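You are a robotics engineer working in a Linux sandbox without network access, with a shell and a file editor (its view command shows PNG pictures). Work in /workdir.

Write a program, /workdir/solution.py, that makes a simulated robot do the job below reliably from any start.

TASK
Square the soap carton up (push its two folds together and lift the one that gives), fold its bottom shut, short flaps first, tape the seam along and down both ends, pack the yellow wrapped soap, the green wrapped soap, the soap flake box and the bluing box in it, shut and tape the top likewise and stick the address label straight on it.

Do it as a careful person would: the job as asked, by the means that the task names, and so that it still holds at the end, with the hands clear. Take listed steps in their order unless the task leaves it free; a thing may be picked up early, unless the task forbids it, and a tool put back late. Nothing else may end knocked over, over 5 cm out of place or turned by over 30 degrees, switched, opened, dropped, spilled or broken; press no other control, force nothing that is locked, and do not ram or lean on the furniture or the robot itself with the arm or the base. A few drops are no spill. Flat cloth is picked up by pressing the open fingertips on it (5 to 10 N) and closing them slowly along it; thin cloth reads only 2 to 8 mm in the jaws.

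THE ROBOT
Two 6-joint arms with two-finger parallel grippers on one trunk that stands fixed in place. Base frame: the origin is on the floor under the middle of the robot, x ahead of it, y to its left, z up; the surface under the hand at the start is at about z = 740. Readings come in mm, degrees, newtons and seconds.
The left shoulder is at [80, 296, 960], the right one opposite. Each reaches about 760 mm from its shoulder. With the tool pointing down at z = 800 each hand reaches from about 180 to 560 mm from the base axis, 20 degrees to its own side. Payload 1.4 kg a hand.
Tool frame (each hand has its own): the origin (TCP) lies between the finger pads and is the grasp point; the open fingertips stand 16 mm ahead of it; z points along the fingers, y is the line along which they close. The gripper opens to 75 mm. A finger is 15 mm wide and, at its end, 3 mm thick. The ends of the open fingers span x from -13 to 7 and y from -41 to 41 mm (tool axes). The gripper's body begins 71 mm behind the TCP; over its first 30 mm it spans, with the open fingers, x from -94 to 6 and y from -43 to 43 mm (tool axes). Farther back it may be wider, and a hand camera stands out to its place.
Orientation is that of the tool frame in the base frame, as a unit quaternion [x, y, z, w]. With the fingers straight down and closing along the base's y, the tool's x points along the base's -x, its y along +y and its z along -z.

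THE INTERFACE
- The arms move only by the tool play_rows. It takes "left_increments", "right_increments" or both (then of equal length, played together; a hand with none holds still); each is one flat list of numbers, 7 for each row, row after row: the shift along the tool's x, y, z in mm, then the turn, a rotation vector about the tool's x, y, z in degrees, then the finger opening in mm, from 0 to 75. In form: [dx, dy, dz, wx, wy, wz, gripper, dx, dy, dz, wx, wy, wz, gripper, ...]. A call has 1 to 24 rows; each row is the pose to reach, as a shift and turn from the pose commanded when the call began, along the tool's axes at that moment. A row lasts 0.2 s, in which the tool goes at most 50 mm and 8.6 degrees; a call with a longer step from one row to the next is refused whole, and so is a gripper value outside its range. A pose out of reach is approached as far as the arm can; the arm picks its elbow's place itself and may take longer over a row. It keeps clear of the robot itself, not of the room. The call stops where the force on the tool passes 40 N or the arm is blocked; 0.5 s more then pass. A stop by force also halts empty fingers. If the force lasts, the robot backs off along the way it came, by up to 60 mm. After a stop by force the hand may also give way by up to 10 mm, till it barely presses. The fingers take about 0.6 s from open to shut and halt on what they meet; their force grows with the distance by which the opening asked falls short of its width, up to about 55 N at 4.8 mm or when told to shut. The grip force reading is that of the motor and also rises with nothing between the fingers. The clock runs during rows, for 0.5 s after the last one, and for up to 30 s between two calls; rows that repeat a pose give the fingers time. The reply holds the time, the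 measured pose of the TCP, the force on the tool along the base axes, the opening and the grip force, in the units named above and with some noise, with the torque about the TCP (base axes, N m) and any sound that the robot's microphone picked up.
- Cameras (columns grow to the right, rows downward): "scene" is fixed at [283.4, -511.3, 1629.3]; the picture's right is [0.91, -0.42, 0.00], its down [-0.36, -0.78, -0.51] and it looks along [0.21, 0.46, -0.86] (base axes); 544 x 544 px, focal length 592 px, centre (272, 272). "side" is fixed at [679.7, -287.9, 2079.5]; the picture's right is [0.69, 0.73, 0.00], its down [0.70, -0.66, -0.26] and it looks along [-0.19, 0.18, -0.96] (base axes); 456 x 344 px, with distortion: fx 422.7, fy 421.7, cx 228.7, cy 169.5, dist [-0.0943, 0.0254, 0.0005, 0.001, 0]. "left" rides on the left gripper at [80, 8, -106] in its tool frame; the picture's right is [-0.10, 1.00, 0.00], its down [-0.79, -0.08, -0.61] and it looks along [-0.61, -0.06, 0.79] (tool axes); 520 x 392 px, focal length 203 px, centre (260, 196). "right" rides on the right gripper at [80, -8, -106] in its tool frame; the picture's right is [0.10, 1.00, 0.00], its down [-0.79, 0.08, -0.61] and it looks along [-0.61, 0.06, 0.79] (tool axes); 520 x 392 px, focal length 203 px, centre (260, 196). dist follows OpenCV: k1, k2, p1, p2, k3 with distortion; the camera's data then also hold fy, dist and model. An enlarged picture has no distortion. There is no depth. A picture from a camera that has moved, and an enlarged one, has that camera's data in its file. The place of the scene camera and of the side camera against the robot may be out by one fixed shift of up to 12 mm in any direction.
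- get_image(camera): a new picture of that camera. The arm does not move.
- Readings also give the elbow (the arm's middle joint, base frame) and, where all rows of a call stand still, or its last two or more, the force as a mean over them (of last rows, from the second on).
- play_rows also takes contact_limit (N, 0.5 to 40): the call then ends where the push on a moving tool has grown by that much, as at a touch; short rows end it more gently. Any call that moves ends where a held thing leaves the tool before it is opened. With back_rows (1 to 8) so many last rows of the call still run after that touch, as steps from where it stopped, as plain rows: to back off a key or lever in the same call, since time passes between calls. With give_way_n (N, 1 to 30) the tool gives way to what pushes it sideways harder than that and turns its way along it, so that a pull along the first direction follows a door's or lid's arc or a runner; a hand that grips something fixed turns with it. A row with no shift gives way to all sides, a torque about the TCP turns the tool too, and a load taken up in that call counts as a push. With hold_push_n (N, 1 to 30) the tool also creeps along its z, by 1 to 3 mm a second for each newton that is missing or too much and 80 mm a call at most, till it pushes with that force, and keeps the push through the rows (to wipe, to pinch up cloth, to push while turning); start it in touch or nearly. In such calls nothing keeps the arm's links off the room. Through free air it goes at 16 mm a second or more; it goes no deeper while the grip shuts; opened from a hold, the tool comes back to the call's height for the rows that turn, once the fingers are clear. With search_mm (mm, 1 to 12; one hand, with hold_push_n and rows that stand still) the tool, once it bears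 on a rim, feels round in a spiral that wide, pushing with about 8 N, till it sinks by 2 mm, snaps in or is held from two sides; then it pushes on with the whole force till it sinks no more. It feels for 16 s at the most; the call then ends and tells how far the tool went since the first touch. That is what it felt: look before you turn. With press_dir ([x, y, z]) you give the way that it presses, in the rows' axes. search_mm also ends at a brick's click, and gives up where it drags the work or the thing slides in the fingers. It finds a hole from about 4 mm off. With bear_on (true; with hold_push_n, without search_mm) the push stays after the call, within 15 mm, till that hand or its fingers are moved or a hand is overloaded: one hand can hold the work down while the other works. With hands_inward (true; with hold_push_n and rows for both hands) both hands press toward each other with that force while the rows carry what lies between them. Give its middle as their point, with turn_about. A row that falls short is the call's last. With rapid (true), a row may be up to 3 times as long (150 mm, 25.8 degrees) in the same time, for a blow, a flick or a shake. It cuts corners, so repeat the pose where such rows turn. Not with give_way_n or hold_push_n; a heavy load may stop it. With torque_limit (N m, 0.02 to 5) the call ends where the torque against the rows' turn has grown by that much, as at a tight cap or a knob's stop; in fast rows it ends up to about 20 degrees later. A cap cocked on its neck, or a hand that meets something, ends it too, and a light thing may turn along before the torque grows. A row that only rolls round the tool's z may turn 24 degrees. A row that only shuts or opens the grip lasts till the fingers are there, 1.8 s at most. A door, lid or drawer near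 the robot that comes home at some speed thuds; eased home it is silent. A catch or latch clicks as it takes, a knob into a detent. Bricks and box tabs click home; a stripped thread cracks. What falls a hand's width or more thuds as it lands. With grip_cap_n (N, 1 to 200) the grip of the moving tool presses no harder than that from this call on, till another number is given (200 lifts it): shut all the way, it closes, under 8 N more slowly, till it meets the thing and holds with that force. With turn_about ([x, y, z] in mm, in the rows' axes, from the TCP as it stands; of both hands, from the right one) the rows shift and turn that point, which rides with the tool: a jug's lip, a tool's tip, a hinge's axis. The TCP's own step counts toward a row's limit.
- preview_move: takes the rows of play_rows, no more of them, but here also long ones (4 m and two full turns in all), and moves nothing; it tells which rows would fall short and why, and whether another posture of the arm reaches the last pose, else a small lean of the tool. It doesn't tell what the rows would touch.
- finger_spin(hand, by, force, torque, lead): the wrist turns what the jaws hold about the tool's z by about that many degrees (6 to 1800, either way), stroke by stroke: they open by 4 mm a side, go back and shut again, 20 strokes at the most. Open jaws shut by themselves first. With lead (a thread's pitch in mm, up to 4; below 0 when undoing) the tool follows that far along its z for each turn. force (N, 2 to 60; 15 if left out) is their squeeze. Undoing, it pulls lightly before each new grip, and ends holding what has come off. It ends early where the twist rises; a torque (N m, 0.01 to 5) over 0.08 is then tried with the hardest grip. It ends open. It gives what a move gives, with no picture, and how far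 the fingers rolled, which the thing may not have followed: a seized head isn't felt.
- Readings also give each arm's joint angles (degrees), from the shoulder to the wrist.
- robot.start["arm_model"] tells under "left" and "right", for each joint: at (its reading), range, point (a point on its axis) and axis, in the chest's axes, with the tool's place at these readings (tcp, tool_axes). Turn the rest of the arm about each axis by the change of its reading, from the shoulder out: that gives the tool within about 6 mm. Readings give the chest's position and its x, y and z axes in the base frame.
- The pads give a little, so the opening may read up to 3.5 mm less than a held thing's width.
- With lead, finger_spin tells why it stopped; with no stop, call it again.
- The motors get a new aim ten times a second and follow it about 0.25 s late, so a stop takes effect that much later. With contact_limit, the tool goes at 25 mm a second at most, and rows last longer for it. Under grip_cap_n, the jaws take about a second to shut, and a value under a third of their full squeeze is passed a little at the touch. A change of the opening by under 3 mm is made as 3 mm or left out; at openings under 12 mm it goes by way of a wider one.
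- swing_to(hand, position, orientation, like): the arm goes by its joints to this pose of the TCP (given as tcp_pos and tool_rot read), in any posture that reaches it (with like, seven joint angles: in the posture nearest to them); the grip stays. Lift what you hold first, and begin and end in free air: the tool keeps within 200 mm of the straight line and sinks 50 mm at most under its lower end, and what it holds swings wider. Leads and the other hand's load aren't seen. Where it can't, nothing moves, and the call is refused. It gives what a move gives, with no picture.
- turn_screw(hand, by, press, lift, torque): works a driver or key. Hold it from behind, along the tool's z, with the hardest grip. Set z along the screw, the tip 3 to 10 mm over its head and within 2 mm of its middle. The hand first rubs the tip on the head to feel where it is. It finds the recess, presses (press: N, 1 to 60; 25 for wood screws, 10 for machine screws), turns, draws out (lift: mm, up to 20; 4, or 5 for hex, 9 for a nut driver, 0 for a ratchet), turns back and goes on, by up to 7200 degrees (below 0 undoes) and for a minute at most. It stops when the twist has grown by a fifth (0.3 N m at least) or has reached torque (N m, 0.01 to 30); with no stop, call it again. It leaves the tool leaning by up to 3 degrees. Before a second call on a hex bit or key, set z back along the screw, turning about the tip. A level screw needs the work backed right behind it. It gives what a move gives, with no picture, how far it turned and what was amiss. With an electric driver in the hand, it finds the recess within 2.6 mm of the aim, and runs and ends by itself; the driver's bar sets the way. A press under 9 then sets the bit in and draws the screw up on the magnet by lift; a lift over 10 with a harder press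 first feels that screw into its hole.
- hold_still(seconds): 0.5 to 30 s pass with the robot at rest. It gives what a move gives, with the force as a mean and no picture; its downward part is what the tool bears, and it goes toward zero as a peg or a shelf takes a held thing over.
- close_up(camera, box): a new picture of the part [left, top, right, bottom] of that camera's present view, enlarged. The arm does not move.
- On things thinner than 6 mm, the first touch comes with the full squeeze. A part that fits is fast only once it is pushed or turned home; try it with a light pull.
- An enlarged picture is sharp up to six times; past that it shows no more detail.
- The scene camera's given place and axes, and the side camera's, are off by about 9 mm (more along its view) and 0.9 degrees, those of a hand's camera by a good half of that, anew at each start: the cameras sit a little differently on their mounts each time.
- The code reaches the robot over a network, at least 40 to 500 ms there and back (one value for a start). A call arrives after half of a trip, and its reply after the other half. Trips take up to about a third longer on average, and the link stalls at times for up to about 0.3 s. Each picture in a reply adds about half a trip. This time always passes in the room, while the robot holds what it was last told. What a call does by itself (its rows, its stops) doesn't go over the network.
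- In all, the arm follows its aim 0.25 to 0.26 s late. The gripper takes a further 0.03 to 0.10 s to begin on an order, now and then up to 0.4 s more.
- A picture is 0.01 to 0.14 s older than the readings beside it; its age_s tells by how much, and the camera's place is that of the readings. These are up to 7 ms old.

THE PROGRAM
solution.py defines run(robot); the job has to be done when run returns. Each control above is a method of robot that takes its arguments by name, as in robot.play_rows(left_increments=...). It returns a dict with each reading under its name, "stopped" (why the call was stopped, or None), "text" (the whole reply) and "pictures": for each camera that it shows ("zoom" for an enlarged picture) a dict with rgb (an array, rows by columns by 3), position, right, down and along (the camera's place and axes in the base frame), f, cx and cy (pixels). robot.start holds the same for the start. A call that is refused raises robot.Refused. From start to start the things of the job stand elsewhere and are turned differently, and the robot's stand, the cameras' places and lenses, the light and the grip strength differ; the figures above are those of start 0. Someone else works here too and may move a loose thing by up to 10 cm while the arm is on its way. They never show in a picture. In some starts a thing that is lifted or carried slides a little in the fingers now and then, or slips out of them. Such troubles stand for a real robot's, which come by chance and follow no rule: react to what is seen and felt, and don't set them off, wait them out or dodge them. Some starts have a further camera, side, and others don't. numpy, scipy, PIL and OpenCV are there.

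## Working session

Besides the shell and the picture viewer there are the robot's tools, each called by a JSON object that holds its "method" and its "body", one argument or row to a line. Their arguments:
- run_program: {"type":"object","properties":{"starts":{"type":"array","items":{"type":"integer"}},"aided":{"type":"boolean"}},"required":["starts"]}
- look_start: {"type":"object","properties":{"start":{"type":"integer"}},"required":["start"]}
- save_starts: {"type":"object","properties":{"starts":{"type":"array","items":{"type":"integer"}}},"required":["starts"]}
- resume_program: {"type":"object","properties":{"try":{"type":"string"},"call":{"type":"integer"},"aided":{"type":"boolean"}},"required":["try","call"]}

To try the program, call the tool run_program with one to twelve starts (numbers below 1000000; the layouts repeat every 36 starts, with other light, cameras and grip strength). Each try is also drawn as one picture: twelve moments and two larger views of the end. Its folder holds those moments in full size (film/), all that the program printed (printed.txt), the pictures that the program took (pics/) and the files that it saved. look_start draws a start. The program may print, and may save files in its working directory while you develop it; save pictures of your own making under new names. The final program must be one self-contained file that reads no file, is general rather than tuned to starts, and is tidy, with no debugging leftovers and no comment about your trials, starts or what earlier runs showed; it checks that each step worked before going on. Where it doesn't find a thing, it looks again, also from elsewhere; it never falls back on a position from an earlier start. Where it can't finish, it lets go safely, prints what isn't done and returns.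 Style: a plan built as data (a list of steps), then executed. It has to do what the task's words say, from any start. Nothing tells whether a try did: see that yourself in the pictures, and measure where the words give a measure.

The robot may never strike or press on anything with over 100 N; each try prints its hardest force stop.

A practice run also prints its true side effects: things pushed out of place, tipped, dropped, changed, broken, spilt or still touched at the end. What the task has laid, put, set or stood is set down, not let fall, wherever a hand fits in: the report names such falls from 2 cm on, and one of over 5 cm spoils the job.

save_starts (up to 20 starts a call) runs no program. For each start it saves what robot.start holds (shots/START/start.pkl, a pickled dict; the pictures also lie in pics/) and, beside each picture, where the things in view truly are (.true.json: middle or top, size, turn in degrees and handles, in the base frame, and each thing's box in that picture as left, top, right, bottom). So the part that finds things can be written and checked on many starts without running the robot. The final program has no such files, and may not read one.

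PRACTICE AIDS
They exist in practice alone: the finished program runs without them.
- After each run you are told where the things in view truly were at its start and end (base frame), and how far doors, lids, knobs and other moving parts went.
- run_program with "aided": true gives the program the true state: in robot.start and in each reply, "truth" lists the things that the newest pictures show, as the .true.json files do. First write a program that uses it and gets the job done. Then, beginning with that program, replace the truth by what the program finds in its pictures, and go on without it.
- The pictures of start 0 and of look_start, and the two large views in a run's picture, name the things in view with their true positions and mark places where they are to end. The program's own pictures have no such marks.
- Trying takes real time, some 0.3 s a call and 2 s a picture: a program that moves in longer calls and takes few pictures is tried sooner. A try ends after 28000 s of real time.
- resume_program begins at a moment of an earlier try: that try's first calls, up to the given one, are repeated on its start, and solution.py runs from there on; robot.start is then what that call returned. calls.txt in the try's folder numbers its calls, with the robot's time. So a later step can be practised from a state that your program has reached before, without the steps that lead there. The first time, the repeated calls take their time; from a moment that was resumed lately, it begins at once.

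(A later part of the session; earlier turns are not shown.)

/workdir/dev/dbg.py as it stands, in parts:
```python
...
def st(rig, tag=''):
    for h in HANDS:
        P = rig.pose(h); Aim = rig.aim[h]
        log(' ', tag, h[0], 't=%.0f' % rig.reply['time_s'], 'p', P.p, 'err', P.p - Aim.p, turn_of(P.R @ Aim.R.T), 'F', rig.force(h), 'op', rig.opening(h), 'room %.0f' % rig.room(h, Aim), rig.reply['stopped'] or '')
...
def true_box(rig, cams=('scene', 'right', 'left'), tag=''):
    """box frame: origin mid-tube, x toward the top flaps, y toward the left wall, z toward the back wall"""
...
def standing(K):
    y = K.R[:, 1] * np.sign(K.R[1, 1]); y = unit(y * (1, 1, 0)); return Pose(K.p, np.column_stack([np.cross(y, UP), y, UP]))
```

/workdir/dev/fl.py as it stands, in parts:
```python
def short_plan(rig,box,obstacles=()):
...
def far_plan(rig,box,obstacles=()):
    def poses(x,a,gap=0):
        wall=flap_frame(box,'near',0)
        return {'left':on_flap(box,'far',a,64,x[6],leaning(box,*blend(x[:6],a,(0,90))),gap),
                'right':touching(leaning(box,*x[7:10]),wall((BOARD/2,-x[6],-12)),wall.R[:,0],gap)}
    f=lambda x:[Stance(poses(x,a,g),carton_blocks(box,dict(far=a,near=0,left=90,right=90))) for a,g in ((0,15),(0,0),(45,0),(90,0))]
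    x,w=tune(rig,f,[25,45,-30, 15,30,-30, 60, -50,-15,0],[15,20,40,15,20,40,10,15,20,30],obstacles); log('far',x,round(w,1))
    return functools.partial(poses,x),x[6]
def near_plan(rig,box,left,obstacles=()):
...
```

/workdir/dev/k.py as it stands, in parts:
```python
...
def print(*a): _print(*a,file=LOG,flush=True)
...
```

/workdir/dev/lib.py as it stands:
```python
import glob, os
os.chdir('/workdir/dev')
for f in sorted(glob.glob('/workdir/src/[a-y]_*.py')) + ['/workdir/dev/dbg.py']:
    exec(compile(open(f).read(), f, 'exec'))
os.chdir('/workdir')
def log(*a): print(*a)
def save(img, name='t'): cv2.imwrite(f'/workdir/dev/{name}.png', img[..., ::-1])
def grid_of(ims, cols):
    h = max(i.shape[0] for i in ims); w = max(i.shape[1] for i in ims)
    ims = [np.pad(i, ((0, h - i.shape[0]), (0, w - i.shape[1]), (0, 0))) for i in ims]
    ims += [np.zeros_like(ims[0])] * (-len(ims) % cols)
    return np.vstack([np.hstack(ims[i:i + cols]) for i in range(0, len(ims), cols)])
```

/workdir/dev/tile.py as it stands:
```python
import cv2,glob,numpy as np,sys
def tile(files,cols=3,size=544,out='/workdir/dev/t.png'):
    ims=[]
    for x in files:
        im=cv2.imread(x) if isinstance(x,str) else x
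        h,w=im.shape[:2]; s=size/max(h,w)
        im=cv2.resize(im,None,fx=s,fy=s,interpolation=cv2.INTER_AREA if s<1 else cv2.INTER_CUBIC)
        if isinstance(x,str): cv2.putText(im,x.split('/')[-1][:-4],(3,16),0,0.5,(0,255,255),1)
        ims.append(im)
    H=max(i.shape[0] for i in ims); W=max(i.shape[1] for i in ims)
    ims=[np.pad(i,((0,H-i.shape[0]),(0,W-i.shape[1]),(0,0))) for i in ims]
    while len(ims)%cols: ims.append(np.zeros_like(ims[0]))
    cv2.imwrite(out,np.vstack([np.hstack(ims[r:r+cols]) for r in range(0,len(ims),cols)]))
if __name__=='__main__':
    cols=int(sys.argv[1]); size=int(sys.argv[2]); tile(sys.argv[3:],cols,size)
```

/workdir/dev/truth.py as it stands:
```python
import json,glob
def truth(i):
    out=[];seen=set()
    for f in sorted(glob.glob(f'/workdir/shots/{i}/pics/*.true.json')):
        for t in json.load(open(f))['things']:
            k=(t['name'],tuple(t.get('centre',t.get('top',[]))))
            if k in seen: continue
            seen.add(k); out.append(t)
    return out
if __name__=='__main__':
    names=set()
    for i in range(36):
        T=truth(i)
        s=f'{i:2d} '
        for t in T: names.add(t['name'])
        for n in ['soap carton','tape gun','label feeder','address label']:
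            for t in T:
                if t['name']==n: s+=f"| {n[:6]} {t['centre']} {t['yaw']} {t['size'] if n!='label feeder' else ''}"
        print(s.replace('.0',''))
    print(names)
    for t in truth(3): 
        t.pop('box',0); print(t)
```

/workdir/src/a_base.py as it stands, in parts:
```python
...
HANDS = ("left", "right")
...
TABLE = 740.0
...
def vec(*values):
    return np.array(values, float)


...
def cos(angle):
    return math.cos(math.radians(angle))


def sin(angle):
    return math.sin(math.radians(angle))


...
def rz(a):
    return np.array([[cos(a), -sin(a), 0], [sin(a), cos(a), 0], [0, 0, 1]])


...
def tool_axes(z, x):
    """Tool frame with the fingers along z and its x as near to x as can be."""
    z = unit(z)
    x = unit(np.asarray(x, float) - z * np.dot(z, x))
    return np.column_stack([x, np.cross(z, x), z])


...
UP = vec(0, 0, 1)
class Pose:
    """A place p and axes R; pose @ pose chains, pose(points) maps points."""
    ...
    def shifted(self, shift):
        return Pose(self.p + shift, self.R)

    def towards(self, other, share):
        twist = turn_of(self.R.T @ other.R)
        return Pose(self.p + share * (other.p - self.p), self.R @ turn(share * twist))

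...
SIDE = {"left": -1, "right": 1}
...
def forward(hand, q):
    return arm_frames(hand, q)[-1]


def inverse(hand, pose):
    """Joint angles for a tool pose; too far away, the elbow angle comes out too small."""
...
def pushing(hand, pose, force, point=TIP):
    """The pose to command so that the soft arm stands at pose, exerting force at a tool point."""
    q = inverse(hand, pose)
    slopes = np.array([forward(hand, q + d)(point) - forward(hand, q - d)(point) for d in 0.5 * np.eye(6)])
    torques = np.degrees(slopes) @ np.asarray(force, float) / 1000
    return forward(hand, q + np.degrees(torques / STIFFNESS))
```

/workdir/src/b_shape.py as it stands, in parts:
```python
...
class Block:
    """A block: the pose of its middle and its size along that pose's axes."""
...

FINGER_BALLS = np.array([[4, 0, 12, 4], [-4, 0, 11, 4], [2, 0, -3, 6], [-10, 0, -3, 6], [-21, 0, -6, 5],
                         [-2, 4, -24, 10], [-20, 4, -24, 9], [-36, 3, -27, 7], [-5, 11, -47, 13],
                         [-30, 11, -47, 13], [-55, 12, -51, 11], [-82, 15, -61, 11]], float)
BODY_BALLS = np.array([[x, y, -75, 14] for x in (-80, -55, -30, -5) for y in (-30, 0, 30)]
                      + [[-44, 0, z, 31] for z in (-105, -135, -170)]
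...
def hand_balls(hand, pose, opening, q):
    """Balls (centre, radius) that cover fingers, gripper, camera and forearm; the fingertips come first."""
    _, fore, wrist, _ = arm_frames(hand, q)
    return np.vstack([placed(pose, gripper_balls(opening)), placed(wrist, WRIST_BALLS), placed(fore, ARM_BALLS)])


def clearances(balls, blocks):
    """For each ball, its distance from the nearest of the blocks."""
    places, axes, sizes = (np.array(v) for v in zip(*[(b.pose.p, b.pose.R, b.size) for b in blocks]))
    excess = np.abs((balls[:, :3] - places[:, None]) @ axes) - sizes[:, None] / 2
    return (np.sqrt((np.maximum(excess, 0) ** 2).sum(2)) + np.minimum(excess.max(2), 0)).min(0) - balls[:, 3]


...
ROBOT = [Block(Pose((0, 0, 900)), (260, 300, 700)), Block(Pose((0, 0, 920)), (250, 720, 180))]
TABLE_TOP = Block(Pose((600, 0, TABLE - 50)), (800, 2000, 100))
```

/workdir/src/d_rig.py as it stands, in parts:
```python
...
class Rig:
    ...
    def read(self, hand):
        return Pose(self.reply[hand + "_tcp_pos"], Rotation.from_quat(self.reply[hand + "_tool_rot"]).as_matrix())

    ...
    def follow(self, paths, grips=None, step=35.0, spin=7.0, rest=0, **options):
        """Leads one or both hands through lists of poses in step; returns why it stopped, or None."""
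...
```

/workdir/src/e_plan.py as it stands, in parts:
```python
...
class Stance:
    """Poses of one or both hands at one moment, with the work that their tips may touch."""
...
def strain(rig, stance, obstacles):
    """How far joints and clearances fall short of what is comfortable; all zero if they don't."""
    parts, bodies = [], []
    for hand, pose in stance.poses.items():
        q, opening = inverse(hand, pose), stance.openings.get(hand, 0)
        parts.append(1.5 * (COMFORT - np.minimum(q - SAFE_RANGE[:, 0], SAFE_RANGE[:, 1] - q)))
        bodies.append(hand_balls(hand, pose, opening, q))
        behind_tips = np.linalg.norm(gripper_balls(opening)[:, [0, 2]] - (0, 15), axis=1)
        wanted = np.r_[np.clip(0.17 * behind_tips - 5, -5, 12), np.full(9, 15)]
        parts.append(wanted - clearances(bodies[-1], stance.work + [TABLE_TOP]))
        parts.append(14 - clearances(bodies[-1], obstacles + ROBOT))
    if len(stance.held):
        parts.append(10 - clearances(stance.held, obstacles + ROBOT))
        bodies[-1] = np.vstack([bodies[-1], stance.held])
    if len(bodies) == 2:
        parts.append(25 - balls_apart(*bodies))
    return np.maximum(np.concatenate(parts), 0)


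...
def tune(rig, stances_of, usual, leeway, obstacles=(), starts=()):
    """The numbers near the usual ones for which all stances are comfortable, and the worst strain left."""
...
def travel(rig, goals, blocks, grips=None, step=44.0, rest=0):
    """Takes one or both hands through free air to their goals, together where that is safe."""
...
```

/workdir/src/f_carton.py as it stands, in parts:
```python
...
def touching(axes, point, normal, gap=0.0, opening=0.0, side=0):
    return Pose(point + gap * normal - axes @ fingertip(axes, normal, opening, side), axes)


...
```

View /workdir/dev/t.png

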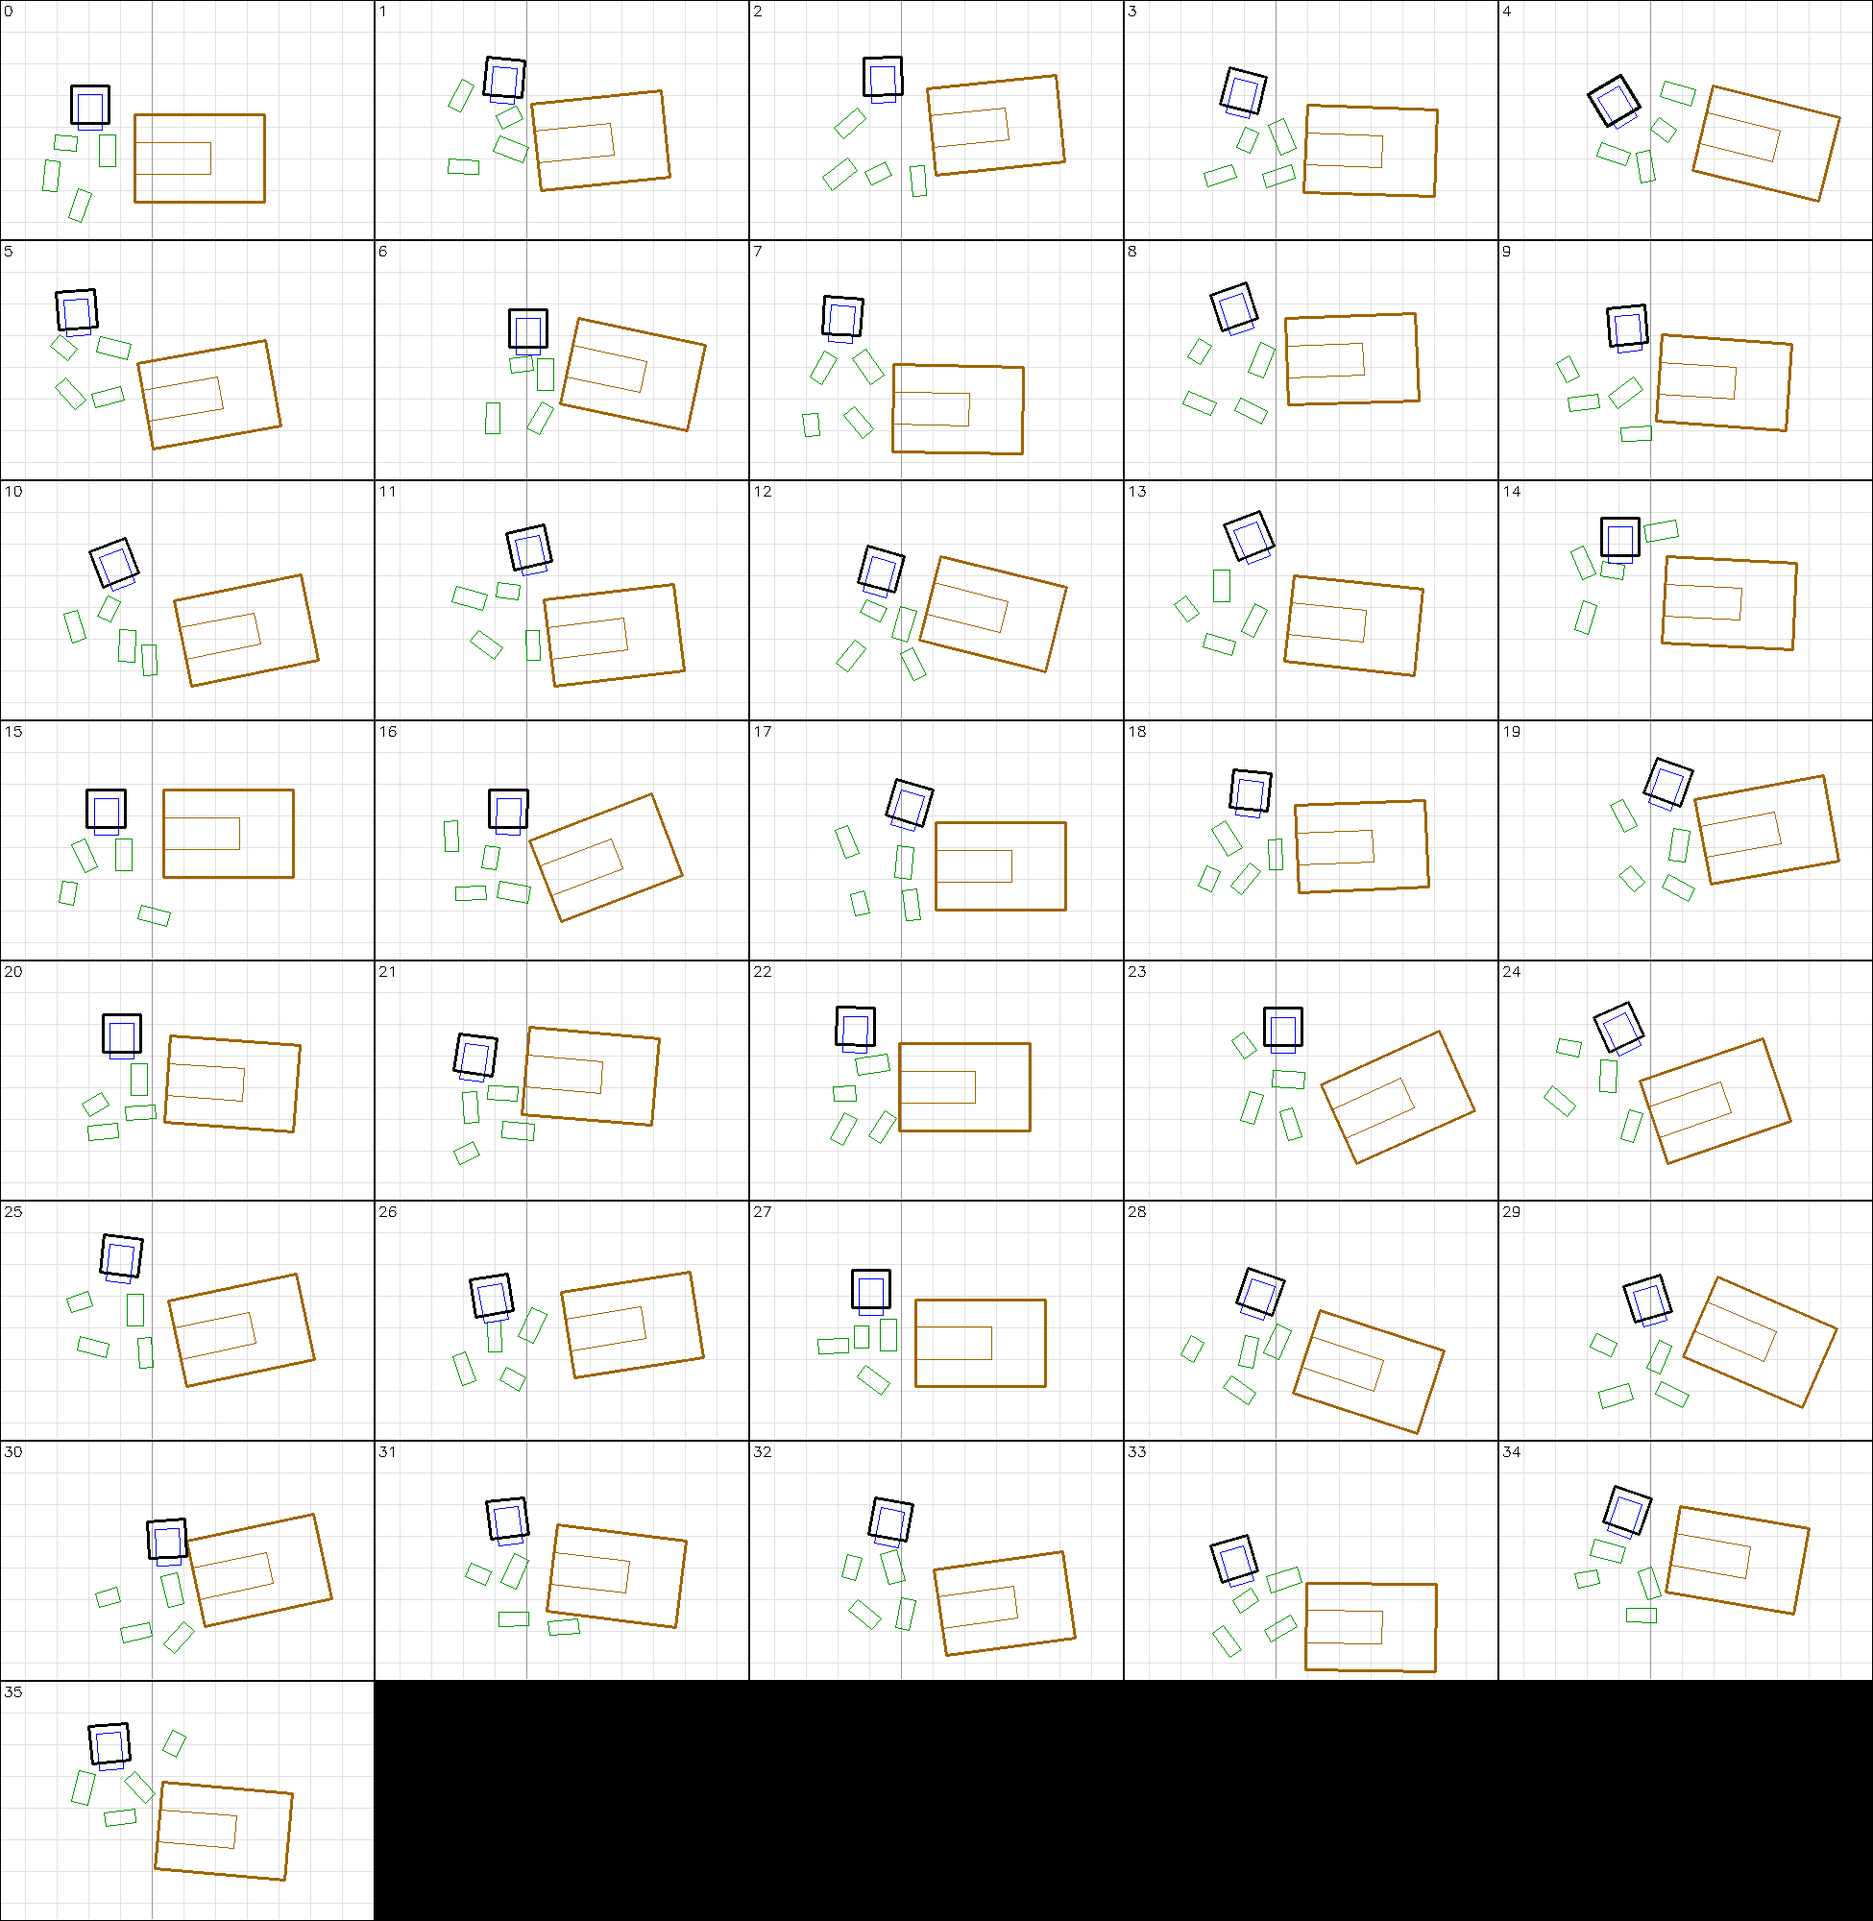

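```bash
cd /workdir
python3 - <<'E'
s=open('/workdir/src/b_shape.py').read()
a=s.index('FINGER_BALLS'); b=s.index('BODY_BALLS')
s=s[:a]+'''FINGER_SECTIONS = ((12.5, 3, -9), (5, 4, -16), (-4, 6, -25), (-14, 8, -34), (-25, 13, -45), (-38, 19, -60), (-54, 26, -94))
FINGER_BALLS = np.array([[x, thick - r, z, r] for z, thick, back in FINGER_SECTIONS for r in [max(3.5, thick / 2)]
                         for x in np.linspace(8 - r, back + r, 2 + int((8 - back) / (2 * r + 12)))])
'''+s[b:]
open('/workdir/src/b_shape.py','w').write(s)
s=open('/workdir/src/e_plan.py').read()
s=s.replace("np.clip(0.17 * behind_tips - 5, -5, 12)","np.clip(0.2 * behind_tips - 3, -3, 12)")
open('/workdir/src/e_plan.py','w').write(s)
E
cat > dev/tn.py <<'E'
def pinch_pose(axis,h,x,gap=0):
    al,phi,ga=x; n=-SIDE[h]*axis.R[:,1]; t=axis.R@vec(sin(phi),0,-cos(phi))
    R=tool_axes(-n*cos(al)+t*sin(al),np.cross(axis.R[:,1],t))@rz(-SIDE[h]*ga)
    return touching(R,axis.p+n*123.5,n,gap)
def pinch_plan(rig,axes,obstacles=()):
    X={}
    for h in HANDS:
        f=lambda x:[Stance({h:pinch_pose(a,h,x,g)},[Block(a,(500,247,500))]) for a,g in [(axes[0],20),(axes[-1],20)]+[(a,0) for a in axes]]
        X[h],w=tune(rig,f,[48,50,30],[8,25,8],obstacles); log('pinch',h,X[h],round(w,1),pinch_pose(axes[0],h,X[h]).R[:,0]@axes[0].R[:,1]*-SIDE[h])
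    return lambda a,gap=0,F=0,up=0:{h:pushing(h,pinch_pose(a,h,X[h],gap),F*SIDE[h]*a.R[:,1]+up*UP) for h in HANDS}
def both(rig,ps,**k): return rig.follow({h:[p[h] for p in ps] for h in HANDS},**k)
def between(a,b,n): return [a.towards(b,k) for k in np.linspace(0,1,n)]
def flip1(job,K,goal):
    rig=job.rig; L=standing(K); A=L@Pose((-36,0,-12)); top=TABLE+208
    at=lambda F,x,z: Pose((*F((x,0,0))[:2],z),F.R)
    keys=[A,at(A,12,TABLE+135),at(A,40,TABLE+180),at(A,70,top),at(goal,-12,top+5),at(goal,-12,TABLE+171)]
    P=pinch_plan(rig,keys)
    travel(rig,P(A,22),[Block(K,(275,247,177))],{h:0 for h in HANDS})
    both(rig,[P(A,2),P(A,0,4)],step=8,rest=1); st(rig,'pinch')
    both(rig,[P(k,0,4,.7) for k in keys[:4]],step=12,rest=4); true_box(rig,tag='swung')
    both(rig,[P(k,0,4,.7) for k in between(keys[3],keys[4],6)],step=15,spin=3,rest=2); true_box(rig,tag='carried')
    both(rig,[P(keys[5],0,4,0)],step=8,rest=1); true_box(rig,tag='down')
    both(rig,[P(keys[5],22)],step=12,rest=1); true_box(rig,tag='free')
E
cat > dev/p2.py <<'E'
exec(open('/workdir/dev/lib.py').read()); exec(open('/workdir/dev/fl.py').read()); exec(open('/workdir/dev/tn.py').read())
class R0: offsets={h:np.zeros(6) for h in HANDS}
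rig=R0()
for c in [(400,-120,25),(400,-200,15),(400,-200,25),(400,-290,15),(400,-290,25),(450,-290,15)]:
    box=Pose((c[0],c[1],876.5),rz(c[2])); t=time.time(); print(c)
    pinch_plan(rig,[box.shifted((0,0,z)) for z in (-45,80)])
    short_plan(rig,box); P,y=far_plan(rig,box); near_plan(rig,box,P(90)['left']); print(round(time.time()-t,1))
E
python3 dev/p2.py
```

```text
(400, -120, 25)
pinch left [40.1 35.  26.4] 0.1 0.2856929935850207
pinch right [44.8 69.2 17.9] 27.7 0.21712548431516884
short left [  0.   25.    0.    6.7  15.1  -1.6   5.5  -0.2   1.  -41.8] 2.0
short right [-19.2  17.1  -0.6  -4.7  13.5  -0.1   5.4  -0.7  -0.2 -37.1] 0.4
far [ 24.2  46.7 -29.1  15.   30.  -30.   61.5 -47.8 -15.9  59.5] 2.1
near [-35.  -25.   90.  -10.  -19.7  90.  -35.2  92.3  40.6] 0.6
3.0
(400, -200, 15)
pinch left [40.1 18.  25.9] 0.3 0.2811565319085547
pinch right [50.3 63.5 13. ] 28.4 0.17305655808336548
short left [  6.9  20.7  -0.4   3.6  16.3   0.5   3.3   6.5  -1.1 -34.4] 0.7
short right [-18.3  15.6  -0.2  -3.6  13.7  -0.1   5.4  -0.7  -0.2 -37. ] 0.4
far [ 20.2  60.   43.5  14.3  35.4  46.2  81.9 -45.5 -13.6  63.2] 1.8
near [-35.  -25.   90.  -10.  -16.4  90.  -19.8  92.7  50.3] 0.5
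3.9
(400, -200, 25)
pinch left [40.3 -0.6 25.9] 0.5 0.28271832281021697
pinch right [53.3 76.2  6.5] 48.6 0.09125447707374647
short left [ -0.4  43.3   1.7  11.4  15.4  -0.5   7.    4.5   0.1 -40.1] 0.7
short right [-23.3  13.3   0.8  -6.4  11.3  -0.1   5.4  -0.7  -0.2 -37. ] 0.4
far [ 21.7  59.7 -18.2  20.   39.4  -4.4   4.4 -66.  -38.9 -16.6] 7.2
near [-31.6   3.8  81.5  -9.5  -6.9  86.  -81.5  93.1  49.3] 5.3
3.5
(400, -290, 15)
pinch left [ 40.5 -13.1  25.8] 0.5 0.2829319964528947
pinch right [57.  78.6 -0.5] 62.5 -0.007026226398379945
short left [ 21.2  21.4  39.4   3.2  29.3   9.1  -8.3  17.4   2.9 -32.6] 1.8
short right [-25.7  12.8  -0.1  -6.8  10.6  -0.1   5.4  -0.7  -0.2 -37. ] 0.5
far [-16.9  33.2  44.    6.6  37.   35.7  98.9 -40.6  -3.8  64.4] 5.7
near [-31.    5.1  78.3  -9.1   3.5  88.4 -60.5  93.9  39. ] 3.7
4.1
(400, -290, 25)
pinch left [ 42.3 -34.7  22.5] 0.7 0.2570905896236264
pinch right [ 63.7  80.8 -21.4] 77.8 -0.3273383546839397
short left [ 33.2  17.3  28.3  19.5  27.2  15.7   2.8  17.8   2.7 -36. ] 1.8
short right [-10.6  -6.   32.7 -10.2   5.9   0.4   5.4  -0.7  -0.2 -37.2] 4.8
far [  8.7  36.2  33.6  14.5  26.1  27.3 100.  -60.1 -35.8  18.7] 4.6
near [-24.8   0.9  63.    7.9  17.1  87.2 -65.8  99.6  34.8] 11.7
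4.9
(450, -290, 15)
pinch left [36.1  4.9 31. ] 0.0 0.302808264423518
pinch right [53.2 76.   7.1] 55.3 0.0996148980649703
short left [ -1.4  28.7   1.5 -14.2  31.6   6.  -25.3  18.    3.6 -30.3] 1.6
short right [ -6.8 -17.5   2.  -13.2   7.9   0.1   4.3  -2.   -0.  -35.4] 4.4
far [-33.   52.3  47.3  16.1  44.3  34.9 100.7 -48.9   7.5  42. ] 4.4
near [-31.2   0.5  85.5  -9.5  -5.7  89.4 -31.3  93.4  50.2] 4.4
3.4
```

```bash
cd /workdir && cat >> dev/lib.py <<'E'
class R0: offsets={h:np.zeros(6) for h in HANDS}
def why(stances,obstacles=[]):
    for i,s in enumerate(stances):
        for h,p in s.poses.items():
            q=inverse(h,p); B=hand_balls(h,p,s.openings.get(h,0),q)
            c=clearances(B,s.work+[TABLE_TOP]); d=clearances(B,list(obstacles)+ROBOT); n=len(FINGER_BALLS)*2
            print('   ',i,h[0],np.round(q).astype(int),'finger %.0f body %.0f(%d) obst %.0f(%d)'%(c[20:n].min(),c[n:].min(),c[n:].argmin(),d.min(),d.argmin()-n),'strain %.1f'%strain(R0,s,list(obstacles)).max())
E
cat > dev/p3.py <<'E'
exec(open('/workdir/dev/lib.py').read()); exec(open('/workdir/dev/fl.py').read()); exec(open('/workdir/dev/tn.py').read())
print(len(FINGER_BALLS))
for c in [(400,-200,25),(400,-290,25)]:
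  for z in (832,955):
    a=Pose((c[0],c[1],z),rz(c[2]))
    for phi in (-30,0,30,60):
        why([Stance({'right':pinch_pose(a,'right',(48,phi,g))},[Block(a,(500,247,500))]) for g in (25,)])
E
python3 dev/p3.py
```

```text
24
    0 r [ -7  87 -32 171  68 -55] finger 2 body -73(32) obst 168(32) strain 142.9
    0 r [-12  68  39 101  57 -70] finger 2 body -67(32) obst 153(32) strain 81.7
    0 r [-18  46  81  70  42 -87] finger 2 body 4(2) obst 142(32) strain 10.1
    0 r [ -25   41  100   54   23 -110] finger 2 body 4(2) obst 139(32) strain 10.1
    0 r [ -7  75 -49 200  68 -55] finger 2 body -81(28) obst 161(32) strain 186.6
    0 r [-12  67  -3 144  57 -70] finger 2 body -67(32) obst 152(32) strain 102.0
    0 r [-18  40  62  94  42 -87] finger 2 body -87(32) obst 143(32) strain 101.8
    0 r [ -25   29   88   77   23 -110] finger 2 body -44(32) obst 146(32) strain 58.7
    0 r [-16  87 -50 191  75 -61] finger 2 body -118(32) obst 160(32) strain 172.1
    0 r [-22  81   0 132  63 -80] finger 2 body -102(32) obst 153(32) strain 117.0
    0 r [ -29   58   58   90   46 -101] finger 2 body -31(32) obst 135(32) strain 46.1
    0 r [ -36   56   74   86   27 -134] finger 2 body -22(32) obst 132(32) strain 44.3
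    0 r [-16  76 -66 219  75 -61] finger 2 body -143(28) obst 138(28) strain 214.7
    0 r [-22  69 -26 171  63 -80] finger 2 body -113(32) obst 144(32) strain 141.8
    0 r [ -29   61   26  120   46 -101] finger 2 body -105(32) obst 136(32) strain 119.8
    0 r [ -36   47   61  108   27 -134] finger 2 body -89(32) obst 133(32) strain 104.3
```

```bash
cd /workdir && cat dev/e8.py dev/k2.py; python3 - <<'E'
import sys; sys.path.insert(0,'dev')
from truth import truth
for i in range(36):
    for t in truth(i):
        if 'gun' in t['name']: print(i,t)
E
ls runs/ | head -40; grep -l gun runs/*/log.txt | head
```

```text
def run(robot):
    rig=dev_rig(robot,0); V=[]
    G=Pose((409,-486,769),rz(10))@Pose((161,-52,0))
    T=Pose((-196,35,-6),ry(-30)@DOWN)
    P=G@T
    rig.go('right',*rig.joint_path('right',P.shifted((-20,0,110))),grip=50)
    rig.go('right',P.shifted((-10,0,50)),rest=1); rig.settle('right',P.shifted((-10,0,50))); st(rig,'above'); truth(rig,'right')
    d=rig.aim['right'].p-rig.pose('right').p
    rig.go('right',P.shifted(d),step=15,rest=1); rig.settle('right',P); st(rig,'at'); 
    rig.set_grip('right',0,rest=5); st(rig,'shut'); log(rig.reply['right_gripper_force']); D=truth(rig,'right'); log(D.get('red tape gun'))
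    T=G.inv()@rig.pose('right'); log('T',T.p,turn_of(T.R))
    rig.go('right',P.shifted((0,0,120)),step=15,rest=4); st(rig,'up'); log(rig.reply['right_moment']); D=truth(rig,'right'); log(D.get('red tape gun'))
    # show to the left camera
    cam=rig.mounts['left']
    X=vec(430,-60,900)
    C=Pose(X+vec(-60,70,70),tool_axes(-vec(-60,70,70),vec(-1,-1,0)))
    for G2 in [Pose(X,rz(70)),Pose(X,rz(100)),Pose(X,rz(100)@rx(-60))]:
        rig.go('right',*rig.joint_path('right',G2@T),rest=3,step=25,spin=5); st(rig,'show'); log(rig.reply['right_moment'])
        Gt=rig.pose('right')@T.inv(); log(Gt.p,turn_of(Gt.R)); D=truth(rig,'scene'); log(D.get('red tape gun'))
        zoom(rig,Gt.p,170); 
        for L in [Pose((400,90,960),rz(-70)@ry(-10)@DOWN),Pose((400,130,900),rz(-80)@ry(-25)@DOWN)]:
            rig.go('left',*rig.joint_path('left',L),rest=2)
            v=rig.look('left'); u=np.clip(v.project(Gt.p),45,[475,347]); z=rig.look('left',(u[0]-45,u[1]-45,u[0]+45,u[1]+45)); V+=[plain(v),plain(z)]
    dump('v.pkl',V)
exec(open('/workdir/dev/lib.py').read())
RANGE=SAFE_RANGE.copy(); RANGE[2,0]=35
def room(h,P):
    q=inverse(h,P); return min((q-RANGE[:,0]).min(),(RANGE[:,1]-q).min()),q
def gun(c,hd,s,z,beta):
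    t=vec(cos(hd),sin(hd),0); zg=np.cross(UP,t); x=-(t*cos(beta)+UP*sin(beta))
    return Pose(vec(*c,z)+s*t,np.column_stack([x,np.cross(zg,x),zg]))
for flip in (0,1):
  for al in (-30,0,20,35,50):
    T=Pose((-200,35,-5),ry(-al)@DOWN@rz(180*flip))
    res=[]
    for cx in range(300,561,40):
      for cy in range(-400,121,40):
        for hd in range(0,360,15):
            m=99
            for zt in (845,930):
              for s,dz,b in ((-131,-40,85),(131,-40,40),(-125,11,75),(125,11,45)):
                m=min(m,room('right',gun((cx,cy),hd,s,zt+dz,b)@T)[0])
                if m<-15: break
              if m<-15: break
            res.append((round(m),cx,cy,hd))
    res.sort(reverse=True)
    print(flip,al,res[:6], 'pick',[round(room('right',Pose(p,rz(y))@Pose((161,-52,0))@T)[0]) for p,y in (((409,-486,769),10),((511,-511,769),-3))])
003_start6
004_start3
005_start0
006_start21
007_start0
007_start21
008_start0
008_start9
009_start0
010_start0
011_start0
012_start0
013_start0
014_start0
015_start0
016_start0
017_start0
018_start0
019_start0
020_start0
021_start0
021_start9
022_start0
022_start9
023_start0
024_start0
025_start0
026_start0
027_start0
028_start0
029_start0
030_start0
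031_start0
032_start0
033_start0
034_start0
runs/012_start0/log.txt
runs/015_start0/log.txt
```

```bash
cd /workdir && cat runs/015_start0/log.txt | cut -c1-250; ls runs/015_start0/pics | grep png | tr '\n' ' '; python3 dev/tile.py 3 560 $(ls runs/015_start0/pics/*.png | grep -E "zoom|right" | sort | head -9)
```

```text
  above l t=10 p [ 323.3  234.9 1004.3] err [ 0.1  0.1 -0. ] [ 0. -0.  0.] F [-0.3  0.7  0.5] op 75.1 room 4 
  above r t=10 p [ 367.3 -509.7  813. ] err [-2.6 -3.5  4.4] [-0.8 -0.1 -0.3] F [-0.3  0.8  2.2] op 50.0 room 47 
TRUTH  [400.0, -65.0, 742.0] -90.0 0 {'bbf': 0.0, 'btf': 0.0, 'back wall': 178.0, 'lbf': 0.0, 'rbf': -0.0, 'rtf': -0.0, 'right wall': 2.0}
  at l t=17 p [ 323.3  234.9 1004.3] err [ 0.1  0.1 -0. ] [ 0. -0.  0.] F [0.7 0.5 0.1] op 75.1 room 4 
  at r t=17 p [ 376.  -506.5  760.8] err [-1.   3.1 -1.2] [ 0.4 -0.2  0.1] F [-1.   2.4 -0.7] op 50.0 room 47 
  shut l t=19 p [ 323.3  234.9 1004.3] err [ 0.1  0.1 -0. ] [ 0. -0.  0.] F [ 0.2 -0.1 -0. ] op 75.1 room 4 
  shut r t=19 p [ 375.7 -507.5  760.8] err [-1.3  2.1 -1.2] [ 0.2  0.1 -0.1] F [-1.7  1.9 -0.1] op 21.8 room 47 
55.0
TRUTH  [400.0, -65.0, 742.0] -90.0 0 {'bbf': 0.0, 'btf': 0.0, 'back wall': 178.0, 'rbf': -0.0, 'rtf': -0.0, 'right wall': 2.0}
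{'name': 'red tape gun', 'centre': [409.0, -481.0, 769.0], 'size': [307.0, 125.0, 58.0], 'yaw': 8.0, 'tilt': 0, 'foot_top_z': [740.0, 798.0], 'handles': [[319.0, -511.0, 769.0]]}
T [-197.5   36.6   -8.2] [  0.4 150.4   0.2]
  up l t=23 p [ 323.3  234.9 1004.3] err [ 0.1  0.1 -0. ] [ 0. -0.  0.] F [ 0.1  0.  -0.1] op 75.1 room 4 
  up r t=23 p [ 361.9 -501.4  862.4] err [-15.6   7.5 -20.6] [ 1.7  4.7 -0.8] F [-0.1  0.7 -6.4] op 21.8 room 50 
[-0.08, 0.31, -0.01]
TRUTH  [400.0, -65.0, 742.0] -90.0 0 {'bbf': 0.0, 'btf': 0.0, 'back wall': 178.0, 'lbf': 0.0, 'rbf': -0.0, 'rtf': -0.0, 'right wall': 2.0}
{'name': 'red tape gun', 'centre': [396.0, -477.0, 867.0], 'size': [307.0, 125.0, 58.0], 'yaw': 8.0, 'tilt': 5, 'foot_top_z': [824.0, 910.0], 'handles': [[306.0, -507.0, 873.0]]}
  show l t=28 p [ 323.3  234.9 1004.3] err [ 0.1  0.1 -0. ] [ 0. -0.  0.] F [ 0.  -0.2 -0.1] op 75.1 room 4 
  show r t=28 p [ 323.  -244.9  881.9] err [ -5.  -11.9  -9.9] [-3.   2.  -1.1] F [ 3.5 -0.3 -4. ] op 21.8 room 39 
[-0.34, 0.06, -0.03]
[428.5 -73.8 877.4] [-1.4  3.6 68.8]
TRUTH  [400.0, -65.0, 742.0] -90.0 0 {'bbf': 0.0, 'btf': 0.0, 'back wall': 178.0, 'fbf': 0.0, 'lbf': 0.0, 'rbf': -0.0, 'rtf': -0.0, 'right wall': 2.0}
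{'name': 'red tape gun', 'centre': [315.0, -191.0, 888.0], 'size': [307.0, 125.0, 58.0], 'yaw': 67.0, 'tilt': 4, 'foot_top_z': [847.0, 929.0], 'handles': [[294.0, -283.0, 895.0]]}
  show l t=41 p [399.1 131.1 896.3] err [-0.9  1.1 -3.7] [0.8 0.5 0.3] F [ 3.  -1.5  0.4] op 75.1 room 38 
  show r t=41 p [ 427.1 -269.4  883.7] err [-1.2 -8.5 -8.1] [-3.3  0.  -0.1] F [-4.9  0.9 -4.7] op 21.8 room 15 
[-0.4, -0.1, -0.03]
[429.1 -68.3 880.1] [-2.4  2.9 99.9]
TRUTH  [400.0, -65.0, 742.0] -90.0 0 {'bbf': 0.0, 'btf': 0.0, 'back wall': 178.0, 'left wall': 2.0, 'rbf': -0.0, 'rtf': -0.0, 'right wall': 2.0}
{'name': 'red tape gun', 'centre': [389.0, -221.0, 889.0], 'size': [307.0, 125.0, 58.0], 'yaw': 98.0, 'tilt': 4, 'foot_top_z': [848.0, 929.0], 'handles': [[419.0, -311.0, 896.0]]}
  show l t=53 p [399.9 129.3 896.2] err [-0.1 -0.7 -3.8] [0.6 0.2 0.2] F [ 2.9 -1.7  0.4] op 75.1 room 38 
  show r t=53 p [ 441.3 -262.9  837.7] err [-12.   -6.5 -26.5] [-1.9  5.5 -2.1] F [ 3.  -0.8 -6.5] op 21.8 room 16 
[-0.34, -0.06, -0.03]
[428.4 -64.7 868.8] [-40.8 -45.4  90.3]
TRUTH  [400.0, -65.0, 742.0] -90.0 0 {'bbf': 0.0, 'btf': 0.0, 'back wall': 178.0, 'left wall': 2.0, 'rbf': -0.0, 'rtf': -0.0, 'right wall': 2.0}
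{'name': 'red tape gun', 'centre': [403.0, -215.0, 829.0], 'size': [307.0, 125.0, 58.0], 'yaw': 96.0, 'tilt': 55, 'foot_top_z': [760.0, 899.0], 'handles': [[423.0, -306.0, 844.0]]}
000_left.png 000_right.png 000_scene.png 000_side.png 006_right.png 014_right.png 017_right.png 020_scene.png 021_zoom.png 024_left.png 025_zoom.png 027_left.png 028_zoom.png 031_scene.png 032_zoom.png 034_left.png 035_zoom.png 038_left.png 039_zoom.png 042_scene.png 043_zoom.png 045_left.png 046_zoom.png 049_left.png 050_zoom.png 
```

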